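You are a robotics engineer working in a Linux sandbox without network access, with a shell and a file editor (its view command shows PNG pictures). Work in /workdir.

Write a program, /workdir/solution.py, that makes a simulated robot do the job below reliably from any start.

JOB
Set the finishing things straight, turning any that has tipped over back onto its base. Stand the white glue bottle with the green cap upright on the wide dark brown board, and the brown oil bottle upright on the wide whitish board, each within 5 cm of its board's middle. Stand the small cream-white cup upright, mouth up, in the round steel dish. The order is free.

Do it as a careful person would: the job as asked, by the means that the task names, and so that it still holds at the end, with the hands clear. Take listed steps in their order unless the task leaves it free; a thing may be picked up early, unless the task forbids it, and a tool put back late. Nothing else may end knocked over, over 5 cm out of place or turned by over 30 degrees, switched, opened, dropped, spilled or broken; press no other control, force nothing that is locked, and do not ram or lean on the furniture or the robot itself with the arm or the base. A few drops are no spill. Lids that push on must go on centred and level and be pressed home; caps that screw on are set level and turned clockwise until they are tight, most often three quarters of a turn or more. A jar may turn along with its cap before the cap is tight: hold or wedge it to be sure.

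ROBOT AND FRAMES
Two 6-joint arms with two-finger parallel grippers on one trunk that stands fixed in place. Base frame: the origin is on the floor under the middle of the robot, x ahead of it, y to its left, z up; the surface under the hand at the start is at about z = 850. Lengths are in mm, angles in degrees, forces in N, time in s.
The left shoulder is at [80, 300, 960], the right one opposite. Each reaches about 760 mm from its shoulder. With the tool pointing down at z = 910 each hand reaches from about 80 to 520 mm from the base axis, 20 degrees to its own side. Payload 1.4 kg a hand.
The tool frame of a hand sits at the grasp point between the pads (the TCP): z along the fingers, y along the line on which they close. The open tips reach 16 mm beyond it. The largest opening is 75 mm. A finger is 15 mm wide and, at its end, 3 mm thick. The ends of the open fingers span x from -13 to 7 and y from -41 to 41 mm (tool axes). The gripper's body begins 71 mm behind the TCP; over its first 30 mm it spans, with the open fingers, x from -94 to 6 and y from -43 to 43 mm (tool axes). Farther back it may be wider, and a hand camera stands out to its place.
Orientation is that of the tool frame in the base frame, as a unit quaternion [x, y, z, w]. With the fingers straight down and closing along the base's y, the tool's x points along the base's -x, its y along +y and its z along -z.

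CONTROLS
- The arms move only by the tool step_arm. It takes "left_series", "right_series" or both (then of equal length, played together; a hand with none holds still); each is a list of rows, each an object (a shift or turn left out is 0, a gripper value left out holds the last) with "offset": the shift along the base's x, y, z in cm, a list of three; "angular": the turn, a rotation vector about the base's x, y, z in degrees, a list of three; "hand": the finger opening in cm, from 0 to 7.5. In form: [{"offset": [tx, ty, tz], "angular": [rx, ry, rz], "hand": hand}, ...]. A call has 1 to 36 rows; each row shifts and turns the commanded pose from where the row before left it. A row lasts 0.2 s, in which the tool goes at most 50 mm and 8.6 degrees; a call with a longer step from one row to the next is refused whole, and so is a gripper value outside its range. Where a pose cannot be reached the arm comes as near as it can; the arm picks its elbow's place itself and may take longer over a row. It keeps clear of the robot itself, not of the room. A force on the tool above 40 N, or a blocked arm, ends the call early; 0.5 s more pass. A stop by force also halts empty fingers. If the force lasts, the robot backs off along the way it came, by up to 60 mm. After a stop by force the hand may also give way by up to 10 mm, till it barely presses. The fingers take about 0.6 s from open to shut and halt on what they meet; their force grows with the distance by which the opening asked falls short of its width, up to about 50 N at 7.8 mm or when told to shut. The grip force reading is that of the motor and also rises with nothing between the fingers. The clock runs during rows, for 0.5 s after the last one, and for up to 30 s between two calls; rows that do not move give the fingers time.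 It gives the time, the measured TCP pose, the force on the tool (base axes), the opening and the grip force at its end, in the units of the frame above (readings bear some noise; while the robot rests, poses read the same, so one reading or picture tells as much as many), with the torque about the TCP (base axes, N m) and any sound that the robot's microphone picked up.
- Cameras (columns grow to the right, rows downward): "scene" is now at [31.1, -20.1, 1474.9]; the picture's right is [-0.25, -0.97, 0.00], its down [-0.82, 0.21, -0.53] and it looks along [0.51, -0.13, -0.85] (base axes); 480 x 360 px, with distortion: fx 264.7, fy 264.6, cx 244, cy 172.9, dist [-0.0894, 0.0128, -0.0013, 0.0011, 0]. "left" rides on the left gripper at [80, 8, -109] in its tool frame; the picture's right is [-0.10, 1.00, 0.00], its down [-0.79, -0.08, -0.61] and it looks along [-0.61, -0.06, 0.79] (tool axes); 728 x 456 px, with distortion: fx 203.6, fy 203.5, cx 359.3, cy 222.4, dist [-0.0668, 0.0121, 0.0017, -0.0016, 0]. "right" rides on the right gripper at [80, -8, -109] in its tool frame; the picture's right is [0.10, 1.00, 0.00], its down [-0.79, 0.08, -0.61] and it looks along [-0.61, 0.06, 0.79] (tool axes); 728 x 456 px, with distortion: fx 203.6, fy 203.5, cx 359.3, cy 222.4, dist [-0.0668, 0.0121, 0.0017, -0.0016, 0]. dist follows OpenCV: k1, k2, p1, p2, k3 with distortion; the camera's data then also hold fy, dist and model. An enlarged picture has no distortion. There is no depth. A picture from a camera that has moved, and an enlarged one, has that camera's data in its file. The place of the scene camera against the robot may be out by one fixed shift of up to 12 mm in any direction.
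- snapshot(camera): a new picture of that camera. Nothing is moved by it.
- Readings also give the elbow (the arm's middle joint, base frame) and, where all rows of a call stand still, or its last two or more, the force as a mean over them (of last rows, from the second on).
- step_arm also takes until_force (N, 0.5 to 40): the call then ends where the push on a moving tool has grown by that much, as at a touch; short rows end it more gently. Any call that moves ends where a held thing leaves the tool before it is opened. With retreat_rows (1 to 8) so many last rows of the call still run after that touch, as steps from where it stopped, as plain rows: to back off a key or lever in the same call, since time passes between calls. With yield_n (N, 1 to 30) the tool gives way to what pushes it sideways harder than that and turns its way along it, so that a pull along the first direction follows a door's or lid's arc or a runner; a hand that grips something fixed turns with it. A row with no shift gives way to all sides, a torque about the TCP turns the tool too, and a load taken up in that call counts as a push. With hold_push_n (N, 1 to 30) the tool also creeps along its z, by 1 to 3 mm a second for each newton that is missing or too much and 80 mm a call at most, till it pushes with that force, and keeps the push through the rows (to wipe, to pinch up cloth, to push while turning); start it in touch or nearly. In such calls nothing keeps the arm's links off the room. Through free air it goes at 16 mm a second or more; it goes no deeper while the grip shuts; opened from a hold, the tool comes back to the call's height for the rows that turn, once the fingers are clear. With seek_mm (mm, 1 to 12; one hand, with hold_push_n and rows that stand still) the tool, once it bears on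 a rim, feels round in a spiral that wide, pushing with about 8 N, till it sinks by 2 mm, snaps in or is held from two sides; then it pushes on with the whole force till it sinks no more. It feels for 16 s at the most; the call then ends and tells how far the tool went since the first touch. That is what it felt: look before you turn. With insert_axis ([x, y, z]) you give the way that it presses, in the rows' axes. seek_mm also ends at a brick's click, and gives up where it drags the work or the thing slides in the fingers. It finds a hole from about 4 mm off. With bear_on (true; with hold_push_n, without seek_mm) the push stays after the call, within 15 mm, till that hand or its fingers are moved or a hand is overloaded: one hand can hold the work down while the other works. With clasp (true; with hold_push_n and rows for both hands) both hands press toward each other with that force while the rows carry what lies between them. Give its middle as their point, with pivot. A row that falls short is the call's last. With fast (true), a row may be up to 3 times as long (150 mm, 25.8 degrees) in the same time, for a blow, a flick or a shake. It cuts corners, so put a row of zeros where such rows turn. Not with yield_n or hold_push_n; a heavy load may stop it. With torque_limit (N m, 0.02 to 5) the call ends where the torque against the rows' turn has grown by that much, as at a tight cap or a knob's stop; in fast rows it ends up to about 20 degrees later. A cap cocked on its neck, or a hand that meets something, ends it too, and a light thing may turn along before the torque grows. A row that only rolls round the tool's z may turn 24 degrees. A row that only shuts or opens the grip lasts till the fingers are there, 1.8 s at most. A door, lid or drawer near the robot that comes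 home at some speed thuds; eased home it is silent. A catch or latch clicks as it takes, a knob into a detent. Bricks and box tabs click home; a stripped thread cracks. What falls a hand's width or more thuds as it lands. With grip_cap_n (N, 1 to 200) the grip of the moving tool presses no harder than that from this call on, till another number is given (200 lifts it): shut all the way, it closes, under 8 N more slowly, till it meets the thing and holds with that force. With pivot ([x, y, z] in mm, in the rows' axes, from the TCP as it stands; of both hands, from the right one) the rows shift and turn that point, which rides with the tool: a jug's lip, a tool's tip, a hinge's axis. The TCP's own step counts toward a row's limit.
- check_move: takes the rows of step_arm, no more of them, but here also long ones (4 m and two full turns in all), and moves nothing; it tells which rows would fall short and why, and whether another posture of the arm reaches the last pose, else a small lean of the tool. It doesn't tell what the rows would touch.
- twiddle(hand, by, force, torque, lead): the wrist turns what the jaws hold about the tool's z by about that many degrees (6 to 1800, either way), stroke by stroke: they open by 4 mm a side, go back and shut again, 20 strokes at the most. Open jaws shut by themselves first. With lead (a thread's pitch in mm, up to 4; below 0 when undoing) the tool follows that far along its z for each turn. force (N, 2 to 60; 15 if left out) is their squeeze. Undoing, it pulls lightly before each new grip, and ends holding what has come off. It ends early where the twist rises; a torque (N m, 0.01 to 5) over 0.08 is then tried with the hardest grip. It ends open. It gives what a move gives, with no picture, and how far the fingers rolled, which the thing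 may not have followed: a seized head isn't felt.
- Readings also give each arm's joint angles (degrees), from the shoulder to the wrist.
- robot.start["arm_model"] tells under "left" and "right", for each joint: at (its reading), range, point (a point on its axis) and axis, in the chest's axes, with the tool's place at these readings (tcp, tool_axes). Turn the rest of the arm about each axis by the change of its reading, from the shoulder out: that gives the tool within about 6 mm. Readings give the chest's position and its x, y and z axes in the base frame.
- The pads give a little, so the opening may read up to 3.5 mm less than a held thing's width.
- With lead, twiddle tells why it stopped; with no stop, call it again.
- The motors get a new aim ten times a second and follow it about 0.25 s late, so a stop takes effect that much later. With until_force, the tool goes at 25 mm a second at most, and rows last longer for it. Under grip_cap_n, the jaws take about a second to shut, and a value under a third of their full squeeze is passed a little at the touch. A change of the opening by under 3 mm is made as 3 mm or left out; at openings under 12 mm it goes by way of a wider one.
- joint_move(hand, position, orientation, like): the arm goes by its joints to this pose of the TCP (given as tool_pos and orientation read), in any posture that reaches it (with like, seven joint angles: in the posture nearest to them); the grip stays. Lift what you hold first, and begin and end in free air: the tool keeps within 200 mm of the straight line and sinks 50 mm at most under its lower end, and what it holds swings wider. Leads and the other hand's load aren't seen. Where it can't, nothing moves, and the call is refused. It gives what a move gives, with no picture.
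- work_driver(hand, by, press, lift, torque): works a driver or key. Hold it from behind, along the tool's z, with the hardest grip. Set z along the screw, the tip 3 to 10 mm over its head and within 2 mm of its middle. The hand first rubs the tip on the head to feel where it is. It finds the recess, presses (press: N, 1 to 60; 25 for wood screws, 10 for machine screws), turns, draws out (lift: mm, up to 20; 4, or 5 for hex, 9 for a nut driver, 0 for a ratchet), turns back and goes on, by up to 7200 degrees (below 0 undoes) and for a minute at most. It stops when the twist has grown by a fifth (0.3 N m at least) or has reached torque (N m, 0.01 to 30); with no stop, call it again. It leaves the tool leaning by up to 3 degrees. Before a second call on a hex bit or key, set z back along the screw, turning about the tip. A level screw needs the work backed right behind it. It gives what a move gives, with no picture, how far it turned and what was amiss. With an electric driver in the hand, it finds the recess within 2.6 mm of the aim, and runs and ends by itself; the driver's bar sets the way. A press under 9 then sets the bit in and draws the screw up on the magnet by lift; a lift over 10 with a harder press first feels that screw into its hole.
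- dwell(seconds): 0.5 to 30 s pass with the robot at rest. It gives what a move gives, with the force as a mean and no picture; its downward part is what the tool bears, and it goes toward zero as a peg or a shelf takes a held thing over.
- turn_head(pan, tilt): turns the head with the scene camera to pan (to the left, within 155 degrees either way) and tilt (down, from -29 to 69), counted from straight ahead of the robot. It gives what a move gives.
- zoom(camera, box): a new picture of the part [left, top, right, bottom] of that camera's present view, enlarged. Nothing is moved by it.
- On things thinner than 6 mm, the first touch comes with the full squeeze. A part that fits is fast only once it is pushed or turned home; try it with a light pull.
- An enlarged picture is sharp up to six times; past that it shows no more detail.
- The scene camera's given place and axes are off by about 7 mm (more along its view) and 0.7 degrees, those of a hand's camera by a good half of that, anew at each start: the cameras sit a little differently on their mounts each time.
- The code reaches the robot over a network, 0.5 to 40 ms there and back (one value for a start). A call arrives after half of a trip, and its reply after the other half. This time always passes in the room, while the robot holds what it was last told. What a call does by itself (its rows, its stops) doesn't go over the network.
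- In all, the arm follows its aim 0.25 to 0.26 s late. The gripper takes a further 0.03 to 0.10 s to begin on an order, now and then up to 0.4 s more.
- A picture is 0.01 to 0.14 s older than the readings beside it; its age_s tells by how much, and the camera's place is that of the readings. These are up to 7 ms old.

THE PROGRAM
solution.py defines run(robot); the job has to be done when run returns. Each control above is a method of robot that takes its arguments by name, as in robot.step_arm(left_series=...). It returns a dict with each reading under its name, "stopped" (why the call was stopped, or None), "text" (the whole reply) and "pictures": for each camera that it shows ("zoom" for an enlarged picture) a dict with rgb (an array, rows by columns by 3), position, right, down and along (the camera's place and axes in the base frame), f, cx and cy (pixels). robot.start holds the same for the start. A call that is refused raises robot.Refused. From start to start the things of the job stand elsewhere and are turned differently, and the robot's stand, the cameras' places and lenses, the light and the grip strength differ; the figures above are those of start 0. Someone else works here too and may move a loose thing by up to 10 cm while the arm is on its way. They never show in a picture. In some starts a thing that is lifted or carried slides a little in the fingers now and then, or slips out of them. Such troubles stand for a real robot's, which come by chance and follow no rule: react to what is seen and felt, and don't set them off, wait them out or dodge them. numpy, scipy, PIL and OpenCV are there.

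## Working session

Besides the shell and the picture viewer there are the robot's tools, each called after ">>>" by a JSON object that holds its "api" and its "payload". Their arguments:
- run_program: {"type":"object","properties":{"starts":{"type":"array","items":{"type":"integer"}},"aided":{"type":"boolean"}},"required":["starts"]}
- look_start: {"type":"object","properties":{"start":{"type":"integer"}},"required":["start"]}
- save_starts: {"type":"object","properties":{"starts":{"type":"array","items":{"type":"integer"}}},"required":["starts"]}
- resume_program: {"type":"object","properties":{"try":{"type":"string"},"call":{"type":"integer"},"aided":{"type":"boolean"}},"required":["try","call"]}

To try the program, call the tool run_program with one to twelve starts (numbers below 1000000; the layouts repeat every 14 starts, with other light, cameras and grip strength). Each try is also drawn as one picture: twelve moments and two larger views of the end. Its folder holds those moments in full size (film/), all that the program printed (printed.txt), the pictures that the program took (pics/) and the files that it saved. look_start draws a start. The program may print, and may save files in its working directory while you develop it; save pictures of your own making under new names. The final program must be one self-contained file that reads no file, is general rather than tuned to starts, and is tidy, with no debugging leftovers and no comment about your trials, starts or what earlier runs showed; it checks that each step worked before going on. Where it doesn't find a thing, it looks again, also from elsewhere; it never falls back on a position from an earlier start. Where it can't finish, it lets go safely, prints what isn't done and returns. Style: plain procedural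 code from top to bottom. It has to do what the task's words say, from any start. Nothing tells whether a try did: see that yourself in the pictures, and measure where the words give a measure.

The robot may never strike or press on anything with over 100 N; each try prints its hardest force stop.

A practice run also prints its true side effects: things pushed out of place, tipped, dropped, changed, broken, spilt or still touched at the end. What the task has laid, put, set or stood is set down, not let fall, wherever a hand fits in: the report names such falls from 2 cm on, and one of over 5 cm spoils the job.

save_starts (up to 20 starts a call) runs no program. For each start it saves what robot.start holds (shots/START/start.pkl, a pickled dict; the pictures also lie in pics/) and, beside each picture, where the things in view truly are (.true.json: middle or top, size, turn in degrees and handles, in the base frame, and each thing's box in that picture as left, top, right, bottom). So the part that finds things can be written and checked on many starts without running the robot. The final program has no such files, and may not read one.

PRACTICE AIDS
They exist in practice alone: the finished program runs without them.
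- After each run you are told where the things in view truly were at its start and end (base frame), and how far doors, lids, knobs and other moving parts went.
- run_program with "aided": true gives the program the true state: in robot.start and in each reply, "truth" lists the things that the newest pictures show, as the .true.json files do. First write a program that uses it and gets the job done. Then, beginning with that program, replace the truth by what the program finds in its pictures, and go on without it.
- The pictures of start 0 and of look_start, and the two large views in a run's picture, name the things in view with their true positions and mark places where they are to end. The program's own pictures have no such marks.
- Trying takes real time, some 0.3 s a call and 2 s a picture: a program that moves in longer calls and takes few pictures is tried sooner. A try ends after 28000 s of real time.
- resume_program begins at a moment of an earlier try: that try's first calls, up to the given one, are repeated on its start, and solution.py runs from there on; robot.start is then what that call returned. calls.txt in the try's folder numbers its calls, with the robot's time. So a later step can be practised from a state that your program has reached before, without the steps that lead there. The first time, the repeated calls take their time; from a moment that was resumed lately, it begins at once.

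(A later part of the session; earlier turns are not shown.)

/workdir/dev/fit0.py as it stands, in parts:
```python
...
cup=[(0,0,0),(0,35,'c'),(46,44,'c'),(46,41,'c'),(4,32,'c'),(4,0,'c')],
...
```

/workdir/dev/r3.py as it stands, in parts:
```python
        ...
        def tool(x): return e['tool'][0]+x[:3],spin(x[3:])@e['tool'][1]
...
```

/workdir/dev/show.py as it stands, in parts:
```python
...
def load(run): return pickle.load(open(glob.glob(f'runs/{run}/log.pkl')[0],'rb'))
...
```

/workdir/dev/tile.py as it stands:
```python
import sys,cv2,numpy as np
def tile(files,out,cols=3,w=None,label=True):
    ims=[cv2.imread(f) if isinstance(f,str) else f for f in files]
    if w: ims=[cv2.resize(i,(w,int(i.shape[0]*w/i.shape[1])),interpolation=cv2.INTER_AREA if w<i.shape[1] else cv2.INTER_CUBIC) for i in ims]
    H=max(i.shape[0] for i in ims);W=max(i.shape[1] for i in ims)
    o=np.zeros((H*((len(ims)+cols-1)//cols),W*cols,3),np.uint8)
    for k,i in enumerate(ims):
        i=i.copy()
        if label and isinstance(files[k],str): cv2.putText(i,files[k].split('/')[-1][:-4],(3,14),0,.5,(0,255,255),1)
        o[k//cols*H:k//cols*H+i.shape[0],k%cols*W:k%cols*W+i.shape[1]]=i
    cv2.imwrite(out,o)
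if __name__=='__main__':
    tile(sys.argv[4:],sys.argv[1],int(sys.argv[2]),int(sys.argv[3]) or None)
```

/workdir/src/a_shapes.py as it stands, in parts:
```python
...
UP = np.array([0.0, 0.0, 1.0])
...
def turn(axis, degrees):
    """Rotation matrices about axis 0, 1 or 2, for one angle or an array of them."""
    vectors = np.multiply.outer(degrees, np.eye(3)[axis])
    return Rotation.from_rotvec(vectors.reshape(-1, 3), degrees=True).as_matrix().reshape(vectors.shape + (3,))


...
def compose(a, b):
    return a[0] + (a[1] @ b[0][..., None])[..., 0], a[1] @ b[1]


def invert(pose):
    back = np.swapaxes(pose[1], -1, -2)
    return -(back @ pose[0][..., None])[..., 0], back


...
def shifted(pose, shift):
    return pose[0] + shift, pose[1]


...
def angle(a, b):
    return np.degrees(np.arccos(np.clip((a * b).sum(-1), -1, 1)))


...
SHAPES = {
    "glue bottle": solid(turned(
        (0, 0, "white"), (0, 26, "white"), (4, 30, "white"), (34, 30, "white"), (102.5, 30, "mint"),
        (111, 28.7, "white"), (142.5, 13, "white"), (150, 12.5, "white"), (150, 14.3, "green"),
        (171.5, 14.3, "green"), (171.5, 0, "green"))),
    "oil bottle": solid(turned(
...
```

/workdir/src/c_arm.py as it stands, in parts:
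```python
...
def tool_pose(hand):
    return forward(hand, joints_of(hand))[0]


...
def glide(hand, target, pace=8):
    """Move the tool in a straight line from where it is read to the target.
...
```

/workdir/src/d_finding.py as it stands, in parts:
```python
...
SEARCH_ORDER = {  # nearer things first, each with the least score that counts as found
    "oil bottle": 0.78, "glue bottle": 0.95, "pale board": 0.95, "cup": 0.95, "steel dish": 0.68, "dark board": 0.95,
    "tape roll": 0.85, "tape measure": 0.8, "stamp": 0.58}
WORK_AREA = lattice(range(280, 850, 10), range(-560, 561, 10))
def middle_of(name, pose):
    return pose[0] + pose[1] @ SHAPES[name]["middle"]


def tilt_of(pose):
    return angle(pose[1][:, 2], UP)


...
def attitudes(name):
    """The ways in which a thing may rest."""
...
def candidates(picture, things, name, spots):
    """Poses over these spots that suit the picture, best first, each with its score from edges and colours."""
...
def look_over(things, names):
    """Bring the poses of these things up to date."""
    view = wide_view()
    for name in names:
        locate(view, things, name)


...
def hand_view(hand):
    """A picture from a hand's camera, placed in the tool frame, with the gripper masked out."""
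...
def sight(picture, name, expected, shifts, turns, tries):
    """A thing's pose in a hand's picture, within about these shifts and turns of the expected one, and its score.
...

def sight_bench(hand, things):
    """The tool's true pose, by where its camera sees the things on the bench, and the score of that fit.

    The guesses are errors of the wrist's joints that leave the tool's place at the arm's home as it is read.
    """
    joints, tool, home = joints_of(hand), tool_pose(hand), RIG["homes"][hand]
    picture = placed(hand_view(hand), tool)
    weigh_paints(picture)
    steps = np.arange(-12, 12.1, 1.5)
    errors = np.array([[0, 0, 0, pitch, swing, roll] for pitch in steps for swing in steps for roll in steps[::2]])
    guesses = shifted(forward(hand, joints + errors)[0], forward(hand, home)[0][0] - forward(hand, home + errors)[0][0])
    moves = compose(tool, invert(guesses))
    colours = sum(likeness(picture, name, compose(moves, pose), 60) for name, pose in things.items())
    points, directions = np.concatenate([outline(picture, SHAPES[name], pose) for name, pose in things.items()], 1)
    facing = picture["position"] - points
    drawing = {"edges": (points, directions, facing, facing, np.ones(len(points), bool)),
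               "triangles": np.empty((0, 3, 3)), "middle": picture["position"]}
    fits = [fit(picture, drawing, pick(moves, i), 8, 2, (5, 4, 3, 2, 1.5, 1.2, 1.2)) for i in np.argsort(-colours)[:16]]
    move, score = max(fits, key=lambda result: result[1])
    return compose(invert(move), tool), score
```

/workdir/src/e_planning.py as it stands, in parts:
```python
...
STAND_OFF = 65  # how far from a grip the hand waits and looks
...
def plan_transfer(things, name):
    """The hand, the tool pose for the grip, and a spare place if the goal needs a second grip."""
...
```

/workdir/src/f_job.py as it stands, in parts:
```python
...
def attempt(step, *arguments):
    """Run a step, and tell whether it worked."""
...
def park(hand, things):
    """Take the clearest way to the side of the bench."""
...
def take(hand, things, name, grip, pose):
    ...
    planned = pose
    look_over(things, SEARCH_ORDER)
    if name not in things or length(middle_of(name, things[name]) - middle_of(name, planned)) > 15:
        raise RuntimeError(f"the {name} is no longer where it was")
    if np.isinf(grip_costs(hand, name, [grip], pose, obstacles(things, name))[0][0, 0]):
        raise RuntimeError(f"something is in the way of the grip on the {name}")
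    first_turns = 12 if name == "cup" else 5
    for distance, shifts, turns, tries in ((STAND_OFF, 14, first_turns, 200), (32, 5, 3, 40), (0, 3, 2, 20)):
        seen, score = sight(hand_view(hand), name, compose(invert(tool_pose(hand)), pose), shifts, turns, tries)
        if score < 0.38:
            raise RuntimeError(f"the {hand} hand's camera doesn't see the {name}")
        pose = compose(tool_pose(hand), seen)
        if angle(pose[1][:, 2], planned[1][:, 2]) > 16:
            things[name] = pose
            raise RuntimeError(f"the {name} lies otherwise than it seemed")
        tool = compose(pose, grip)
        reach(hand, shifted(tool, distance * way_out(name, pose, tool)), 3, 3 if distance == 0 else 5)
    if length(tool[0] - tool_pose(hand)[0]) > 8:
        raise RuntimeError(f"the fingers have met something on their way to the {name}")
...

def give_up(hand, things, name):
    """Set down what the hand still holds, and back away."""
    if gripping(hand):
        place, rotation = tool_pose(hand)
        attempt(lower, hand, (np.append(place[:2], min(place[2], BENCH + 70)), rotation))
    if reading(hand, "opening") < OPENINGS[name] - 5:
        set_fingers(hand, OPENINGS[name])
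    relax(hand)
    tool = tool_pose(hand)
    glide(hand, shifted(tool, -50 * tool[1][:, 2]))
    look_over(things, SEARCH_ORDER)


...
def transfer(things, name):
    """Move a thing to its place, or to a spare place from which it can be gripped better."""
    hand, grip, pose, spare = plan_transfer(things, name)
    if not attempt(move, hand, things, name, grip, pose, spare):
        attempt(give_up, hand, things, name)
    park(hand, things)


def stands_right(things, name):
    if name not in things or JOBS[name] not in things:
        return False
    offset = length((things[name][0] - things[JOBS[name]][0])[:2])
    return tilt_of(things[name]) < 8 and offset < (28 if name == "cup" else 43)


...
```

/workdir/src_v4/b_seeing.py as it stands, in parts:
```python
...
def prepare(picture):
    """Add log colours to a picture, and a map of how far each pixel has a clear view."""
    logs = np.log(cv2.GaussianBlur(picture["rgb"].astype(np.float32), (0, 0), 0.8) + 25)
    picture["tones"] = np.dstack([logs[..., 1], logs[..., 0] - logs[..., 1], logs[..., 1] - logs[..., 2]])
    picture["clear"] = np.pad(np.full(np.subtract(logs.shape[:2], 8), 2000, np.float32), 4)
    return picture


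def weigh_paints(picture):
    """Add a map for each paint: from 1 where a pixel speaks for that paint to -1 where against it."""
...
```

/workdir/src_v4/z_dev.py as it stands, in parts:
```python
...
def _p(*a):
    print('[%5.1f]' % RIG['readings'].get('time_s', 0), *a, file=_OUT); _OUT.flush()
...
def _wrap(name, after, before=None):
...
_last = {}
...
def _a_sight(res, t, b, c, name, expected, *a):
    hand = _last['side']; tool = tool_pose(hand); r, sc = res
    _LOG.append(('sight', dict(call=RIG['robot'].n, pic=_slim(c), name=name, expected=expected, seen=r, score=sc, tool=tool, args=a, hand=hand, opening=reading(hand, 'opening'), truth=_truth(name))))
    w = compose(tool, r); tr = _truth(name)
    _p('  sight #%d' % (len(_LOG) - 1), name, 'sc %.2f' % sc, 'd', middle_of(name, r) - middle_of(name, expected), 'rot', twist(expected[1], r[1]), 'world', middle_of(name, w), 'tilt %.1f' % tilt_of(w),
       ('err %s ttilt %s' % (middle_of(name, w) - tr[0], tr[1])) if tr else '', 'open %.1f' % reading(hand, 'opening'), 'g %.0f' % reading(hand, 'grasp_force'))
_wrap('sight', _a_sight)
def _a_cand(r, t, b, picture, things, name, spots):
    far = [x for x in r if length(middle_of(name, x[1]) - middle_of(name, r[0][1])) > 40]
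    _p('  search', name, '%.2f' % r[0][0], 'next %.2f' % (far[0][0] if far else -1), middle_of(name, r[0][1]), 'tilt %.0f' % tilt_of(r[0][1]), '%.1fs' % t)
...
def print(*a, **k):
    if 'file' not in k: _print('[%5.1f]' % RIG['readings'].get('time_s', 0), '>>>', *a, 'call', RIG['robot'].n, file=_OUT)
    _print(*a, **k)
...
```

View /workdir/dev/t.png

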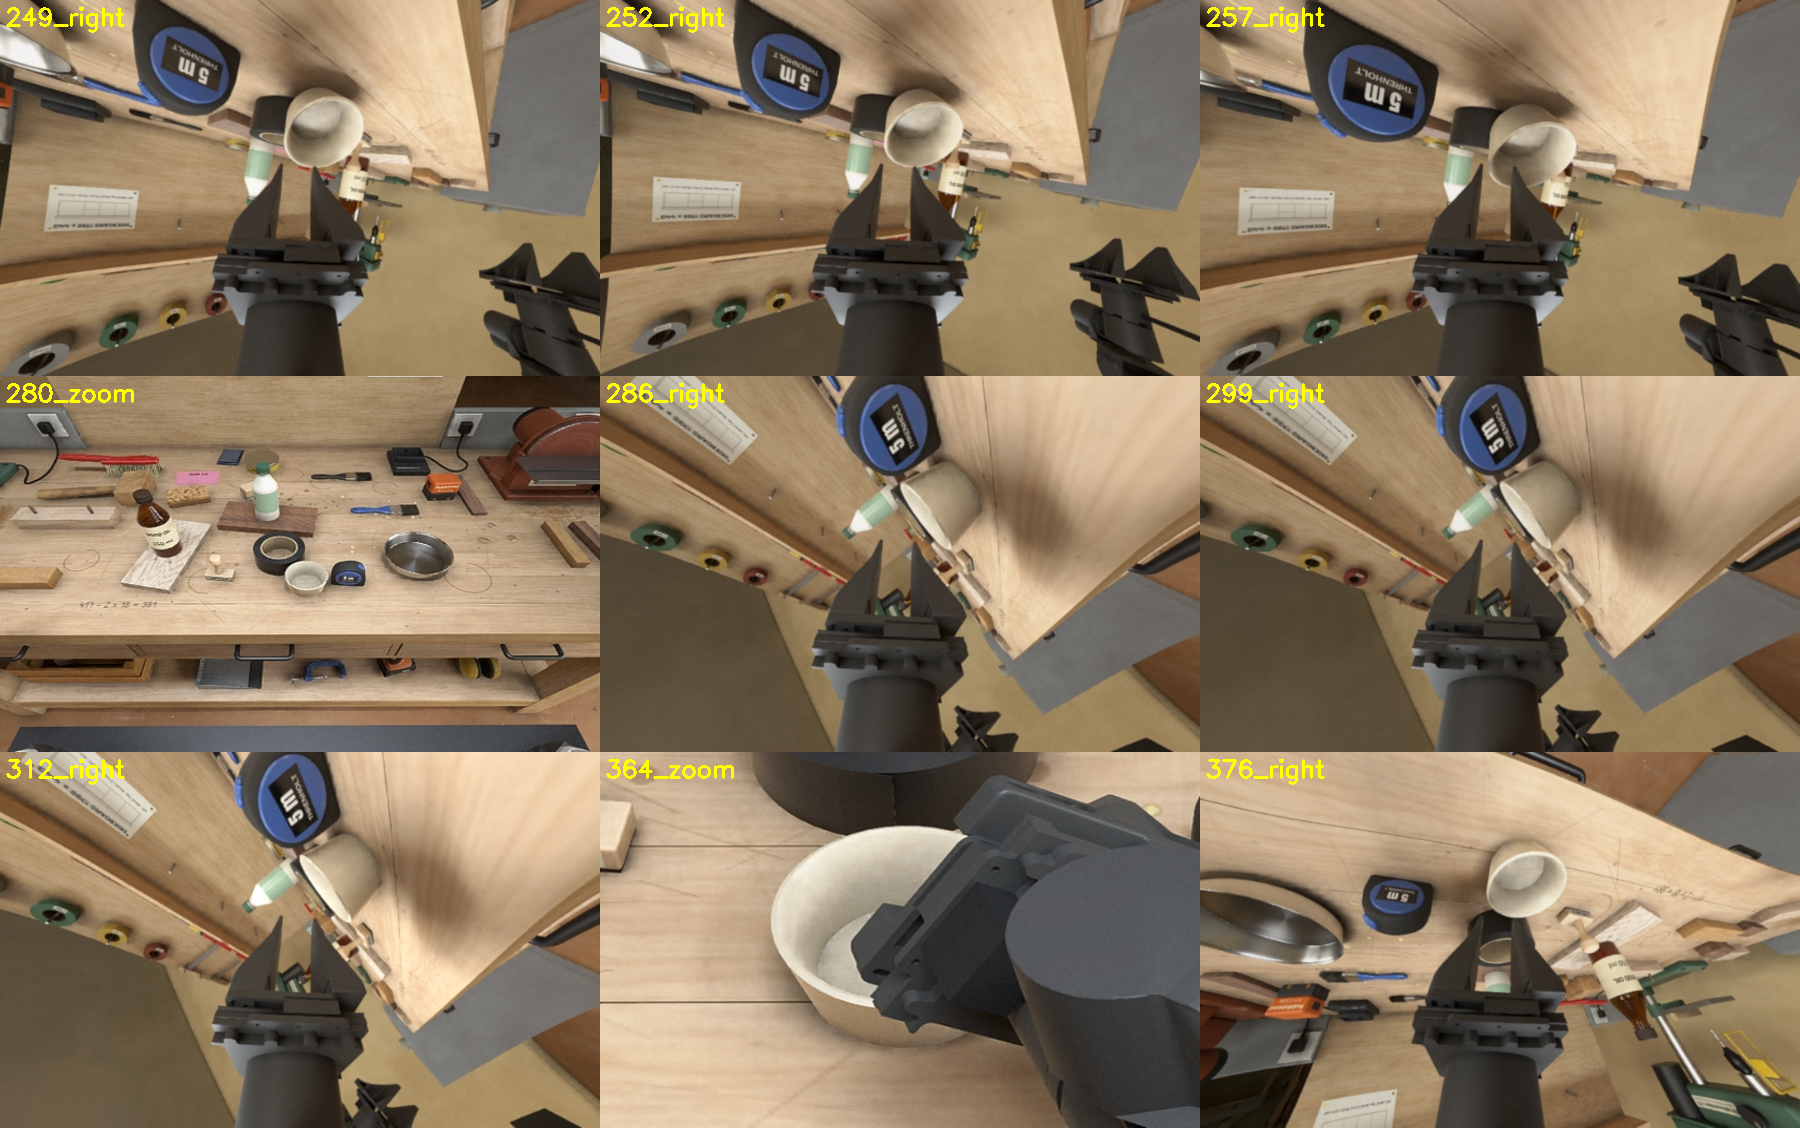

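View /workdir/runs/013_start79/film.png

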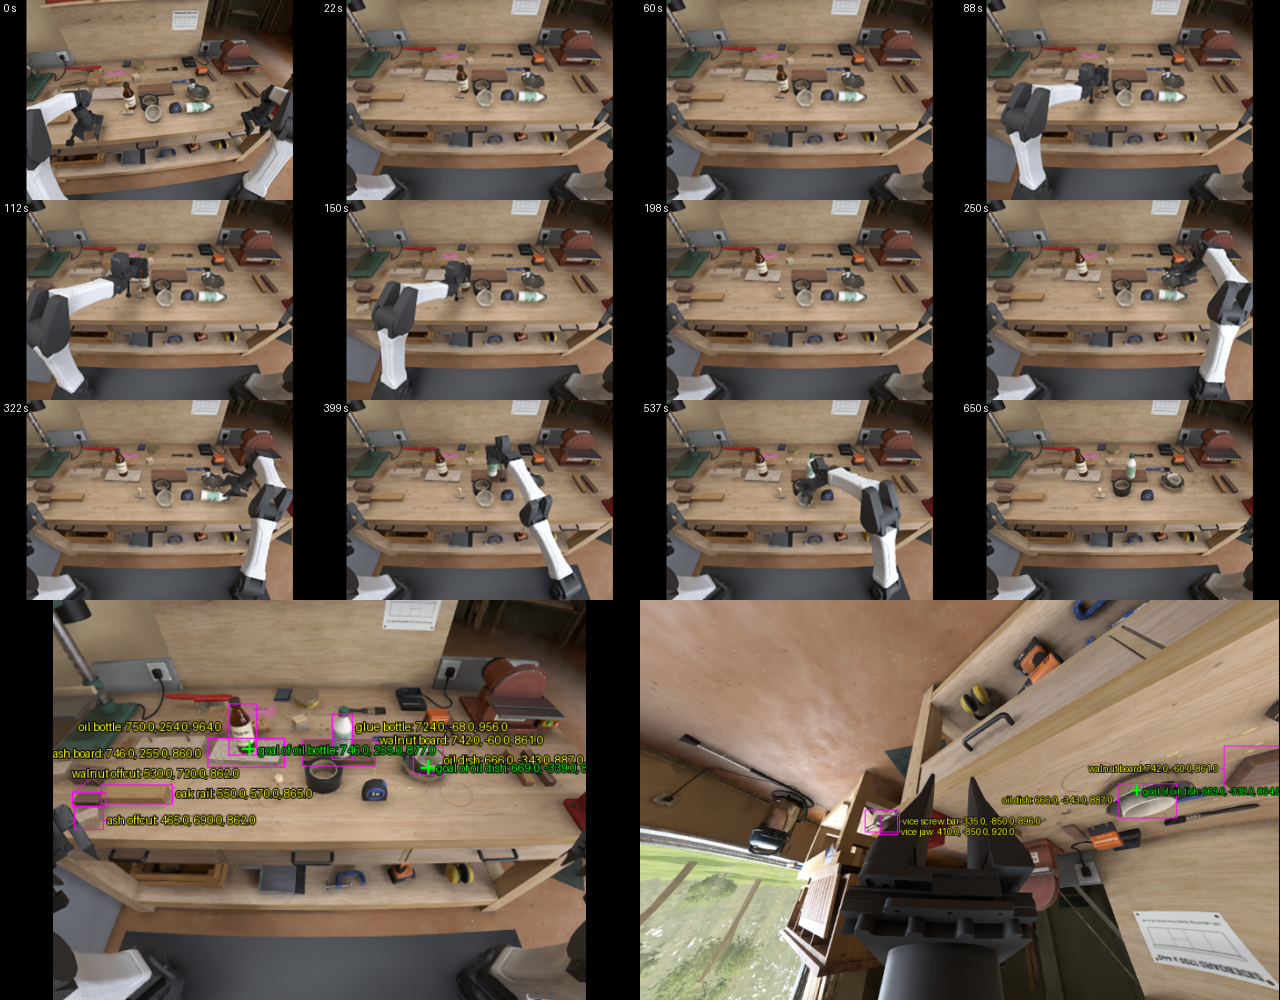

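```bash
cd /workdir; for s in 79 78; do echo $s; ls runs/013_start$s/pics | grep png | sed 's/.png//' | tr '\n' ' '; echo; done; cat runs/013_start79/pics/$(ls runs/013_start79/pics | grep right.json | tail -1)
```

```text
79
000_left 000_right 000_scene 005_right 010_left 012_scene 013_zoom 014_zoom 015_zoom 016_zoom 017_zoom 018_zoom 019_zoom 021_zoom 022_zoom 023_zoom 024_zoom 026_zoom 027_zoom 028_zoom 031_right 037_left 044_zoom 045_left 047_left 051_left 080_zoom 081_zoom 085_zoom 089_zoom 090_left 094_left 098_left 113_left 118_left 119_zoom 132_left 140_zoom 141_zoom 145_zoom 146_right 152_right 157_right 166_right 172_zoom 173_zoom 176_zoom 180_zoom 181_right 183_right 186_right 199_zoom 200_zoom 203_zoom 207_zoom 208_right 213_right 218_right 229_right 235_right 236_zoom 244_right 245_zoom 251_right 252_zoom 257_right 258_zoom 264_right 265_zoom 270_right 271_zoom 277_right 282_right 283_zoom 289_right 290_zoom 301_right 308_zoom 309_zoom 313_zoom 314_zoom 315_right 318_right 321_right 333_zoom 334_zoom 335_zoom 340_zoom 344_zoom 345_right 349_right 352_right 362_right 366_right 367_zoom 368_zoom 369_right 384_right 390_zoom 391_zoom 392_zoom 
78
000_left 000_right 000_scene 005_right 010_left 012_scene 013_zoom 014_zoom 015_zoom 016_zoom 017_zoom 018_zoom 019_zoom 021_zoom 022_zoom 023_zoom 024_zoom 025_zoom 027_zoom 028_zoom 031_right 037_left 044_zoom 045_zoom 046_left 051_left 055_left 072_left 078_zoom 079_zoom 080_zoom 081_zoom 086_zoom 087_zoom 089_zoom 095_zoom 096_left 100_left 103_left 122_left 128_left 129_zoom 145_left 154_zoom 155_zoom 159_zoom 160_right 165_right 168_right 179_right 186_right 187_zoom 202_right 210_zoom 211_zoom 216_zoom 217_right 220_right 224_right 234_right 238_right 239_zoom 240_right 254_right 261_zoom 262_zoom 263_zoom 
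{"position": [515.1, -364.6, 940.9], "right": [0.1591, 0.983, 0.0912], "down": [0.0738, -0.104, 0.9919], "along": [0.9845, -0.1511, -0.0891], "f": 203.6, "cx": 359.3, "cy": 222.4, "fy": 203.5, "dist": [-0.0668, 0.0121, 0.0017, -0.0016, 0], "model": "radial", "age_s": 0.092}
```

```bash
cd /workdir; python - <<'E'
import cv2,numpy as np,json
d='runs/013_start79/pics/'
ims=[]
for n in ['157_right','166_right','186_right','218_right','229_right','235_right','244_right','251_right','257_right','264_right','270_right','282_right']:
    im=cv2.imread(d+n+'.png'); im=cv2.resize(im[:380,110:620],(450,335)); cv2.putText(im,n,(5,25),0,0.8,(0,255,255),2); ims.append(im)
    j=json.load(open(d+n+'.json')); print(n,j['position'],j['along'])
cv2.imwrite('dev/t.png',np.vstack([np.hstack(ims[i:i+4]) for i in (0,4,8)]))
E
```

```text
157_right [521.3, -242.0, 1025.5] [0.115, -0.5157, -0.849]
166_right [507.5, -251.1, 1052.6] [0.1251, -0.5281, -0.8399]
186_right [512.0, -300.1, 1016.5] [0.1709, -0.6254, -0.7614]
218_right [521.1, -297.5, 1038.1] [0.084, -0.3476, -0.9338]
229_right [506.4, -289.3, 1062.7] [0.1084, -0.3414, -0.9336]
235_right [615.0, -109.0, 986.1] [0.8626, 0.3285, 0.3846]
244_right [591.6, -117.3, 974.2] [0.9188, 0.3399, 0.2008]
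251_right [597.4, -116.7, 991.2] [0.9044, 0.3385, 0.2595]
257_right [589.0, -114.8, 986.5] [0.9149, 0.3406, 0.2167]
264_right [588.9, -115.1, 995.7] [0.9112, 0.3408, 0.2314]
270_right [588.8, -115.3, 1003.1] [0.9079, 0.3382, 0.2474]
282_right [596.8, -131.8, 996.6] [0.8571, 0.4585, 0.2349]
```

View /workdir/dev/t.png

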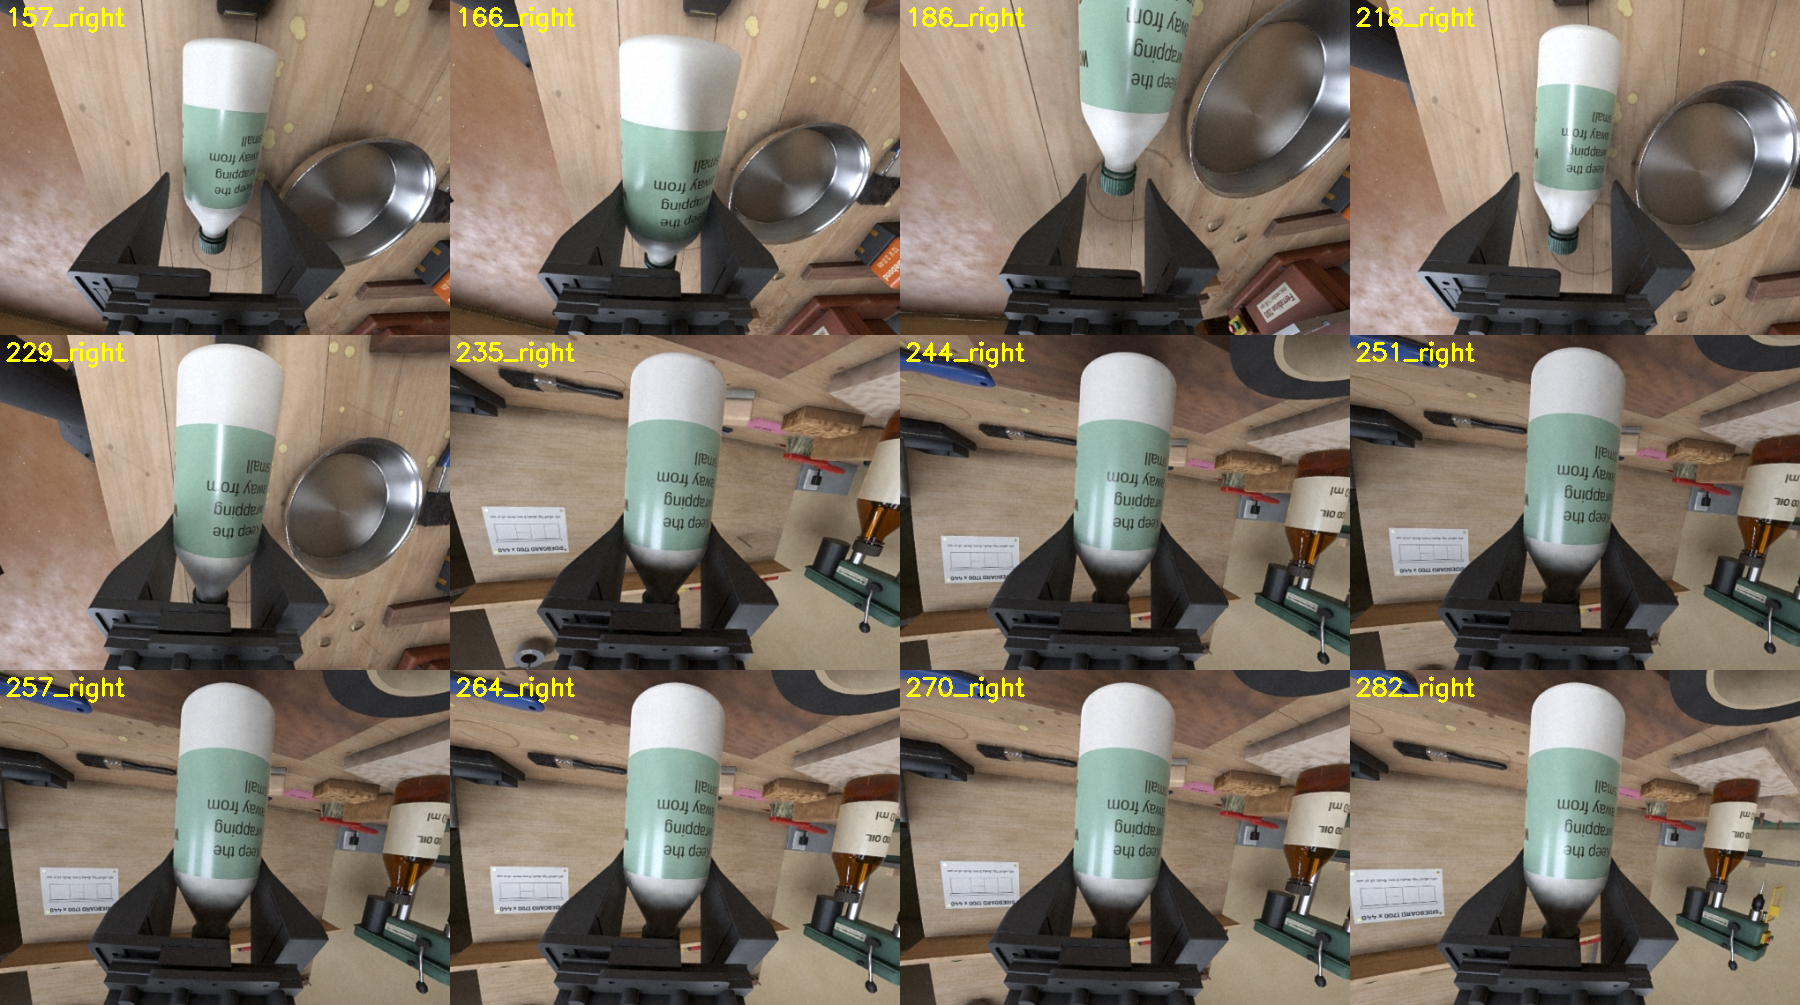

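```bash
cd /workdir; export OMP_NUM_THREADS=1 OPENBLAS_NUM_THREADS=1; cat dev/lib.py; python - <<'E'
import cv2,numpy as np,json
d='runs/013_start71/pics/'
ims=[]
for n in ['274_zoom','275_zoom','277_zoom','280_zoom']:
    im=cv2.imread(d+n+'.png'); print(im.shape); im=cv2.resize(im,(640,480)); cv2.putText(im,n,(5,25),0,0.8,(0,255,255),2); ims.append(im)
cv2.imwrite('dev/t.png',np.vstack([np.hstack(ims[i:i+2]) for i in (0,2)]))
E
```

```text
import sys,glob,pickle,json,time,os
sys.path.insert(0,'/workdir/dev')
for _f in sorted(glob.glob('/workdir/src/[a-y]_*.py')): exec(compile(open(_f).read(),_f,'exec'))
import fit0
from tile import tile
fit0.NAMES.update({'measure':'tape measure','stamp':'rubber stamp'})
KEY={'glue':'glue bottle','oil':'oil bottle','cup':'cup','dish':'steel dish','roll':'tape roll','walnut':'dark board','ash':'pale board','measure':'tape measure','stamp':'stamp'}
def truth_of(s): return {KEY[k]:v for k,v in fit0.true_poses(fit0.layout_truth(s)).items()}
def truth_from(things): return {KEY[k]:v for k,v in fit0.true_poses(things).items()}
def getpic(e): return dict(list(e[2]['pictures'].values())[0])
np.set_printoptions(suppress=True,linewidth=200,precision=1)
def overlay(c,items,scale=2,crop=None,extra=None):
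    im=cv2.resize(c['rgb'][:,:,::-1].copy(),None,fx=scale,fy=scale,interpolation=cv2.INTER_CUBIC);allp=[]
    for sh,pose in items:
        X,_=outline(c,SHAPES[sh] if isinstance(sh,str) else sh,pose);uv=project(c,X)
        ok=in_view(c,X,uv) if 'clear' in c else np.ones(len(X),bool)
        for p,o in zip((uv+.5)*scale-.5,ok): cv2.circle(im,(int(round(p[0])),int(round(p[1]))),1,(0,0,255) if o else (255,128,0),-1)
        allp.append(uv*scale)
    if extra is not None:
        for p in (project(c,extra)+.5)*scale-.5: cv2.circle(im,(int(round(p[0])),int(round(p[1]))),2,(0,255,0),-1)
    if crop is not None:
        if np.isscalar(crop):
            P=np.vstack(allp);a=np.maximum(P.min(0)-crop,0).astype(int);b=(P.max(0)+crop).astype(int)
        else: a,b=np.array(crop).reshape(2,2)*scale
        im=im[a[1]:b[1],a[0]:b[0]]
    return im
RIG.update({"root errors":{h:np.zeros(3) for h in SIDE},"joint errors":{h:np.zeros(6) for h in SIDE},"mounts":{},"homes":{h:np.array([0,26.5,93,60,0,0.]) for h in SIDE}})
(358, 480, 3)
(358, 480, 3)
(358, 480, 3)
(358, 480, 3)
```

View /workdir/dev/t.png

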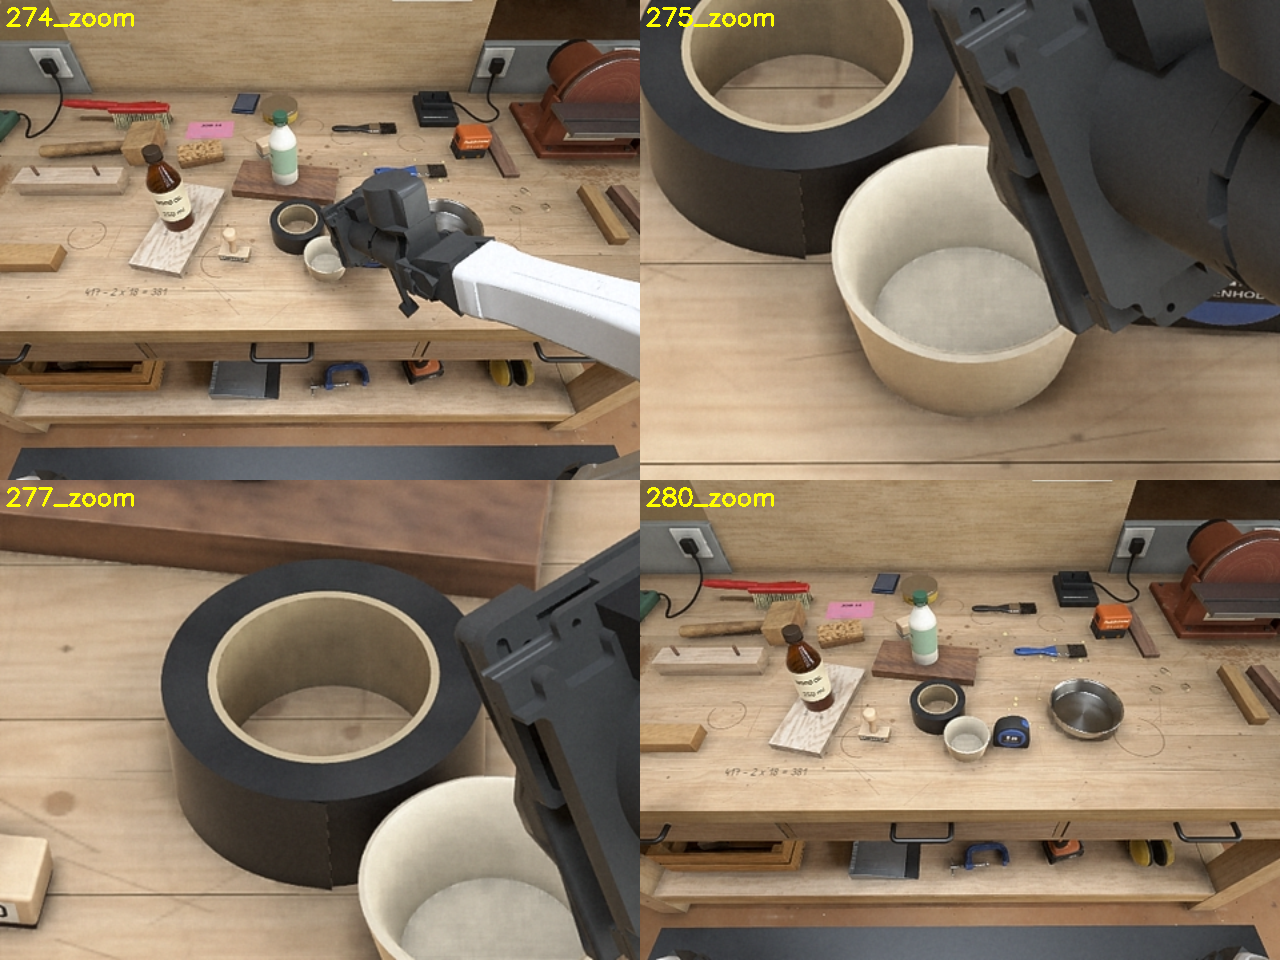

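```bash
cd /workdir; export OMP_NUM_THREADS=1 OPENBLAS_NUM_THREADS=1; cat > dev/u1.py <<'E'
exec(open('/workdir/dev/lib.py').read())
def unslim(c):
    p=prepare({k:v for k,v in c.items() if k!='clear8'}); p['clear']=np.where(c['clear8'],2000,0).astype(np.float32); return p
runs=sorted(glob.glob('/workdir/runs/01[02]_start*/log.pkl'))
for f in runs[int(sys.argv[1])::2]:
    for i,(k,e) in enumerate(pickle.load(open(f,'rb'))):
        if k=='sight' and e['name']=='cup' and e['args'][2]==200:
            p=unslim(e['pic']); back=invert(e['tool']); w=compose(e['tool'],e['expected']); mid=middle_of('cup',w)
            t=time.process_time()
            res=[sight(p,'cup',compose(back,(mid-R@SHAPES['cup']['middle'],R)),14,10,12) for R in attitudes('cup')]
            off=np.array([angle(r[0][1][:,2],e['seen'][1][:,2]) for r in res]); sc=np.array([r[1] for r in res])
            print(f.split('/')[-2],i,'accepted %.2f'%e['score'],'tilt %.0f'%tilt_of(compose(e['tool'],e['seen'])),'true',e['truth'][1] if e['truth'] else None,'| best %.2f off %.0f | best far %.2f'%(sc.max(),off[sc.argmax()],sc[off>25].max()),'%.1fs'%(time.process_time()-t),flush=True)
E
(python dev/u1.py 0 > dev/o1 &  python dev/u1.py 1 > dev/o2; wait); cat dev/o1 dev/o2
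```

```text
010_start50 31 accepted 0.65 tilt 47 true 46 | best 0.56 off 3 | best far 0.38 4.3s
010_start52 53 accepted 0.71 tilt 47 true 46 | best 0.69 off 0 | best far 0.48 4.3s
010_start56 32 accepted 0.61 tilt 47 true 46 | best 0.60 off 0 | best far 0.37 4.2s
010_start58 47 accepted 0.63 tilt 46 true 46 | best 0.62 off 0 | best far 0.43 4.3s
010_start60 33 accepted 0.66 tilt 47 true 46 | best 0.64 off 0 | best far 0.48 4.1s
010_start62 30 accepted 0.61 tilt 46 true 46 | best 0.59 off 0 | best far 0.45 4.2s
012_start58 38 accepted 0.59 tilt 47 true 46 | best 0.58 off 0 | best far 0.39 4.3s
012_start58 47 accepted 0.64 tilt 2 true 0 | best 0.64 off 0 | best far 0.33 4.3s
012_start61 33 accepted 0.62 tilt 46 true 46 | best 0.59 off 0 | best far 0.43 4.2s
012_start65 34 accepted 0.65 tilt 47 true 46 | best 0.67 off 0 | best far 0.48 4.2s
012_start65 39 accepted 0.65 tilt 47 true 46 | best 0.64 off 0 | best far 0.44 4.2s
012_start68 33 accepted 0.67 tilt 47 true 46 | best 0.66 off 0 | best far 0.45 4.1s
010_start51 31 accepted 0.69 tilt 47 true 46 | best 0.67 off 0 | best far 0.41 4.3s
010_start54 30 accepted 0.64 tilt 46 true 46 | best 0.63 off 0 | best far 0.42 4.3s
010_start57 41 accepted 0.67 tilt 46 true 46 | best 0.65 off 0 | best far 0.46 4.1s
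010_start59 32 accepted 0.66 tilt 46 true 46 | best 0.63 off 0 | best far 0.40 4.3s
010_start59 42 accepted 0.60 tilt 1 true 0 | best 0.60 off 0 | best far 0.32 4.4s
010_start61 48 accepted 0.70 tilt 49 true 48 | best 0.67 off 0 | best far 0.45 4.4s
010_start61 59 accepted 0.63 tilt 2 true 0 | best 0.62 off 0 | best far 0.39 4.4s
010_start61 76 accepted 0.64 tilt 2 true 0 | best 0.63 off 0 | best far 0.38 4.4s
010_start61 84 accepted 0.58 tilt 2 true 0 | best 0.58 off 0 | best far 0.34 4.3s
010_start61 92 accepted 0.64 tilt 2 true 0 | best 0.63 off 0 | best far 0.36 4.2s
010_start61 100 accepted 0.60 tilt 2 true 0 | best 0.59 off 0 | best far 0.31 4.1s
010_start63 47 accepted 0.65 tilt 46 true 46 | best 0.64 off 0 | best far 0.47 4.0s
010_start63 56 accepted 0.65 tilt 2 true 0 | best 0.65 off 0 | best far 0.35 4.0s
012_start60 31 accepted 0.68 tilt 46 true 46 | best 0.66 off 0 | best far 0.49 3.9s
012_start64 33 accepted 0.59 tilt 47 true 46 | best 0.57 off 0 | best far 0.41 4.2s
012_start66 30 accepted 0.69 tilt 46 true 46 | best 0.64 off 0 | best far 0.46 4.3s
012_start70 30 accepted 0.68 tilt 47 true 46 | best 0.67 off 0 | best far 0.45 4.1s
```

```bash
cd /workdir; export OMP_NUM_THREADS=1 OPENBLAS_NUM_THREADS=1; python - <<'E'
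def rep(f,a,b):
    s=open('src/'+f).read(); assert s.count(a)==1,(f,a,s.count(a)); open('src/'+f,'w').write(s.replace(a,b))
rep('d_finding.py','''def sight_bench(hand, things):''','''def rival_sightings(picture, tool, cup):
    """Sightings of the cup with its mouth where it is thought to be, but leaning otherwise."""
    depth = 2 * SHAPES["cup"]["middle"]
    mouth = cup[0] + cup[1] @ depth
    sightings = [sight(picture, "cup", compose(invert(tool), (mouth - rotation @ depth, rotation)), 14, 10, 12)
                 for rotation in attitudes("cup")]
    return [(seen, score) for seen, score in sightings if angle(tool[1] @ seen[1][:, 2], cup[1][:, 2]) > 20]


def sight_bench(hand, things):''')
rep('f_job.py','''        seen, score = sight(hand_view(hand), name, compose(invert(tool_pose(hand)), pose), shifts, turns, tries)
        if score < 0.38:
            raise''','''        picture = hand_view(hand)
        sightings = [sight(picture, name, compose(invert(tool_pose(hand)), pose), shifts, turns, tries)]
        if name == "cup" and distance == STAND_OFF:
            sightings += rival_sightings(picture, tool_pose(hand), pose)
        seen, score = max(sightings, key=lambda sighting: sighting[1])
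        if score < 0.38:
            del things[name]
            raise''')
rep('f_job.py','''def give_up(hand, things, name):''','''def give_up(hand, name):''')
rep('f_job.py','''    glide(hand, shifted(tool, -50 * tool[1][:, 2]))
    look_over(things, SEARCH_ORDER)
''','''    glide(hand, shifted(tool, -50 * tool[1][:, 2]))
''')
rep('f_job.py','''    """Move a thing to its place, or to a spare place from which it can be gripped better."""
    hand, grip, pose, spare = plan_transfer(things, name)
    if not attempt(move, hand, things, name, grip, pose, spare):
        attempt(give_up, hand, things, name)
    park(hand, things)
''','''    """Move a thing to its place, or to a spare place from which it can be gripped better.

    What is glimpsed past the arm after a failure serves only to get the arm out of the way.
    """
    hand, grip, pose, spare = plan_transfer(things, name)
    if attempt(move, hand, things, name, grip, pose, spare):
        park(hand, things)
    else:
        attempt(give_up, hand, name)
        glimpsed = dict(things)
        look_over(glimpsed, SEARCH_ORDER)
        park(hand, {name: pose, **glimpsed})
''')
rep('z_dev.py','''    hand = _last['side']; tool''','''    if a[2] == 12: return
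    hand = _last['side']; tool''')
rep('z_dev.py','''_wrap('sight', _a_sight)
''','''_wrap('sight', _a_sight)
_wrap('rival_sightings', lambda r, t, b, p, tool, cup: _p('  rival best %.2f' % max(s for _, s in r), 'tilt %.0f' % tilt_of(compose(tool, max(r, key=lambda x: x[1])[0]))))
''')
E
cat > dev/u2.py <<'E'
exec(open('/workdir/dev/lib.py').read())
d='/workdir/runs/013_start71/pics/'
def load(n):
    j=json.load(open(d+n+'.json')); p={k:(np.array(v) if isinstance(v,list) else v) for k,v in j.items()}
    p['rgb']=cv2.imread(d+n+'.png')[:,:,::-1].copy(); return prepare(p)
v=load('280_zoom'); weigh_paints(v)
c=candidates(v,{},'cup',WORK_AREA)
for s,p in c[:6]: print('%.2f'%s,middle_of('cup',p),tilt_of(p))
up=[p for s,p in c if tilt_of(p)<10][0]
mouth=up[0]+46*UP; R=turn(2,180)@turn(1,75); wrong=(mouth-R@(46*UP),R)
I=(np.zeros(3),np.eye(3))
for n in ('286_right','299_right','312_right','325_right'):
    p=load(n); a=sight(p,'cup',wrong,14,12,200); r=sorted(rival_sightings(p,I,wrong),key=lambda x:-x[1])
    print(n,'own %.2f'%a[1],[('%.2f'%s,round(float(tilt_of(q)))) for q,s in r[:4]])
E
python dev/u2.py; dev/build.sh
```

```text
1.26 [489.5 -11.  880.3] 4.296936047591995
1.23 [494.4 -11.8 873. ] 0.06359921326348753
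1.19 [489.5 -11.6 880.1] 2.9009602491492803
1.17 [500.3 -17.3 885.6] 22.252463280255775
1.17 [493.4 -11.7 889.9] 74.39606348270635
1.17 [495.5 -15.4 886.5] 29.414956179704042
286_right own 0.28 [('0.52', 20), ('0.51', 3), ('0.49', 170), ('0.44', 6)]
299_right own 0.27 [('0.55', 11), ('0.55', 168), ('0.53', 12), ('0.52', 14)]
312_right own 0.30 [('0.65', 3), ('0.51', 168), ('0.51', 14), ('0.49', 21)]
325_right own 0.28 [('0.52', 6), ('0.50', 6), ('0.48', 15), ('0.47', 173)]
1324 solution.py
```

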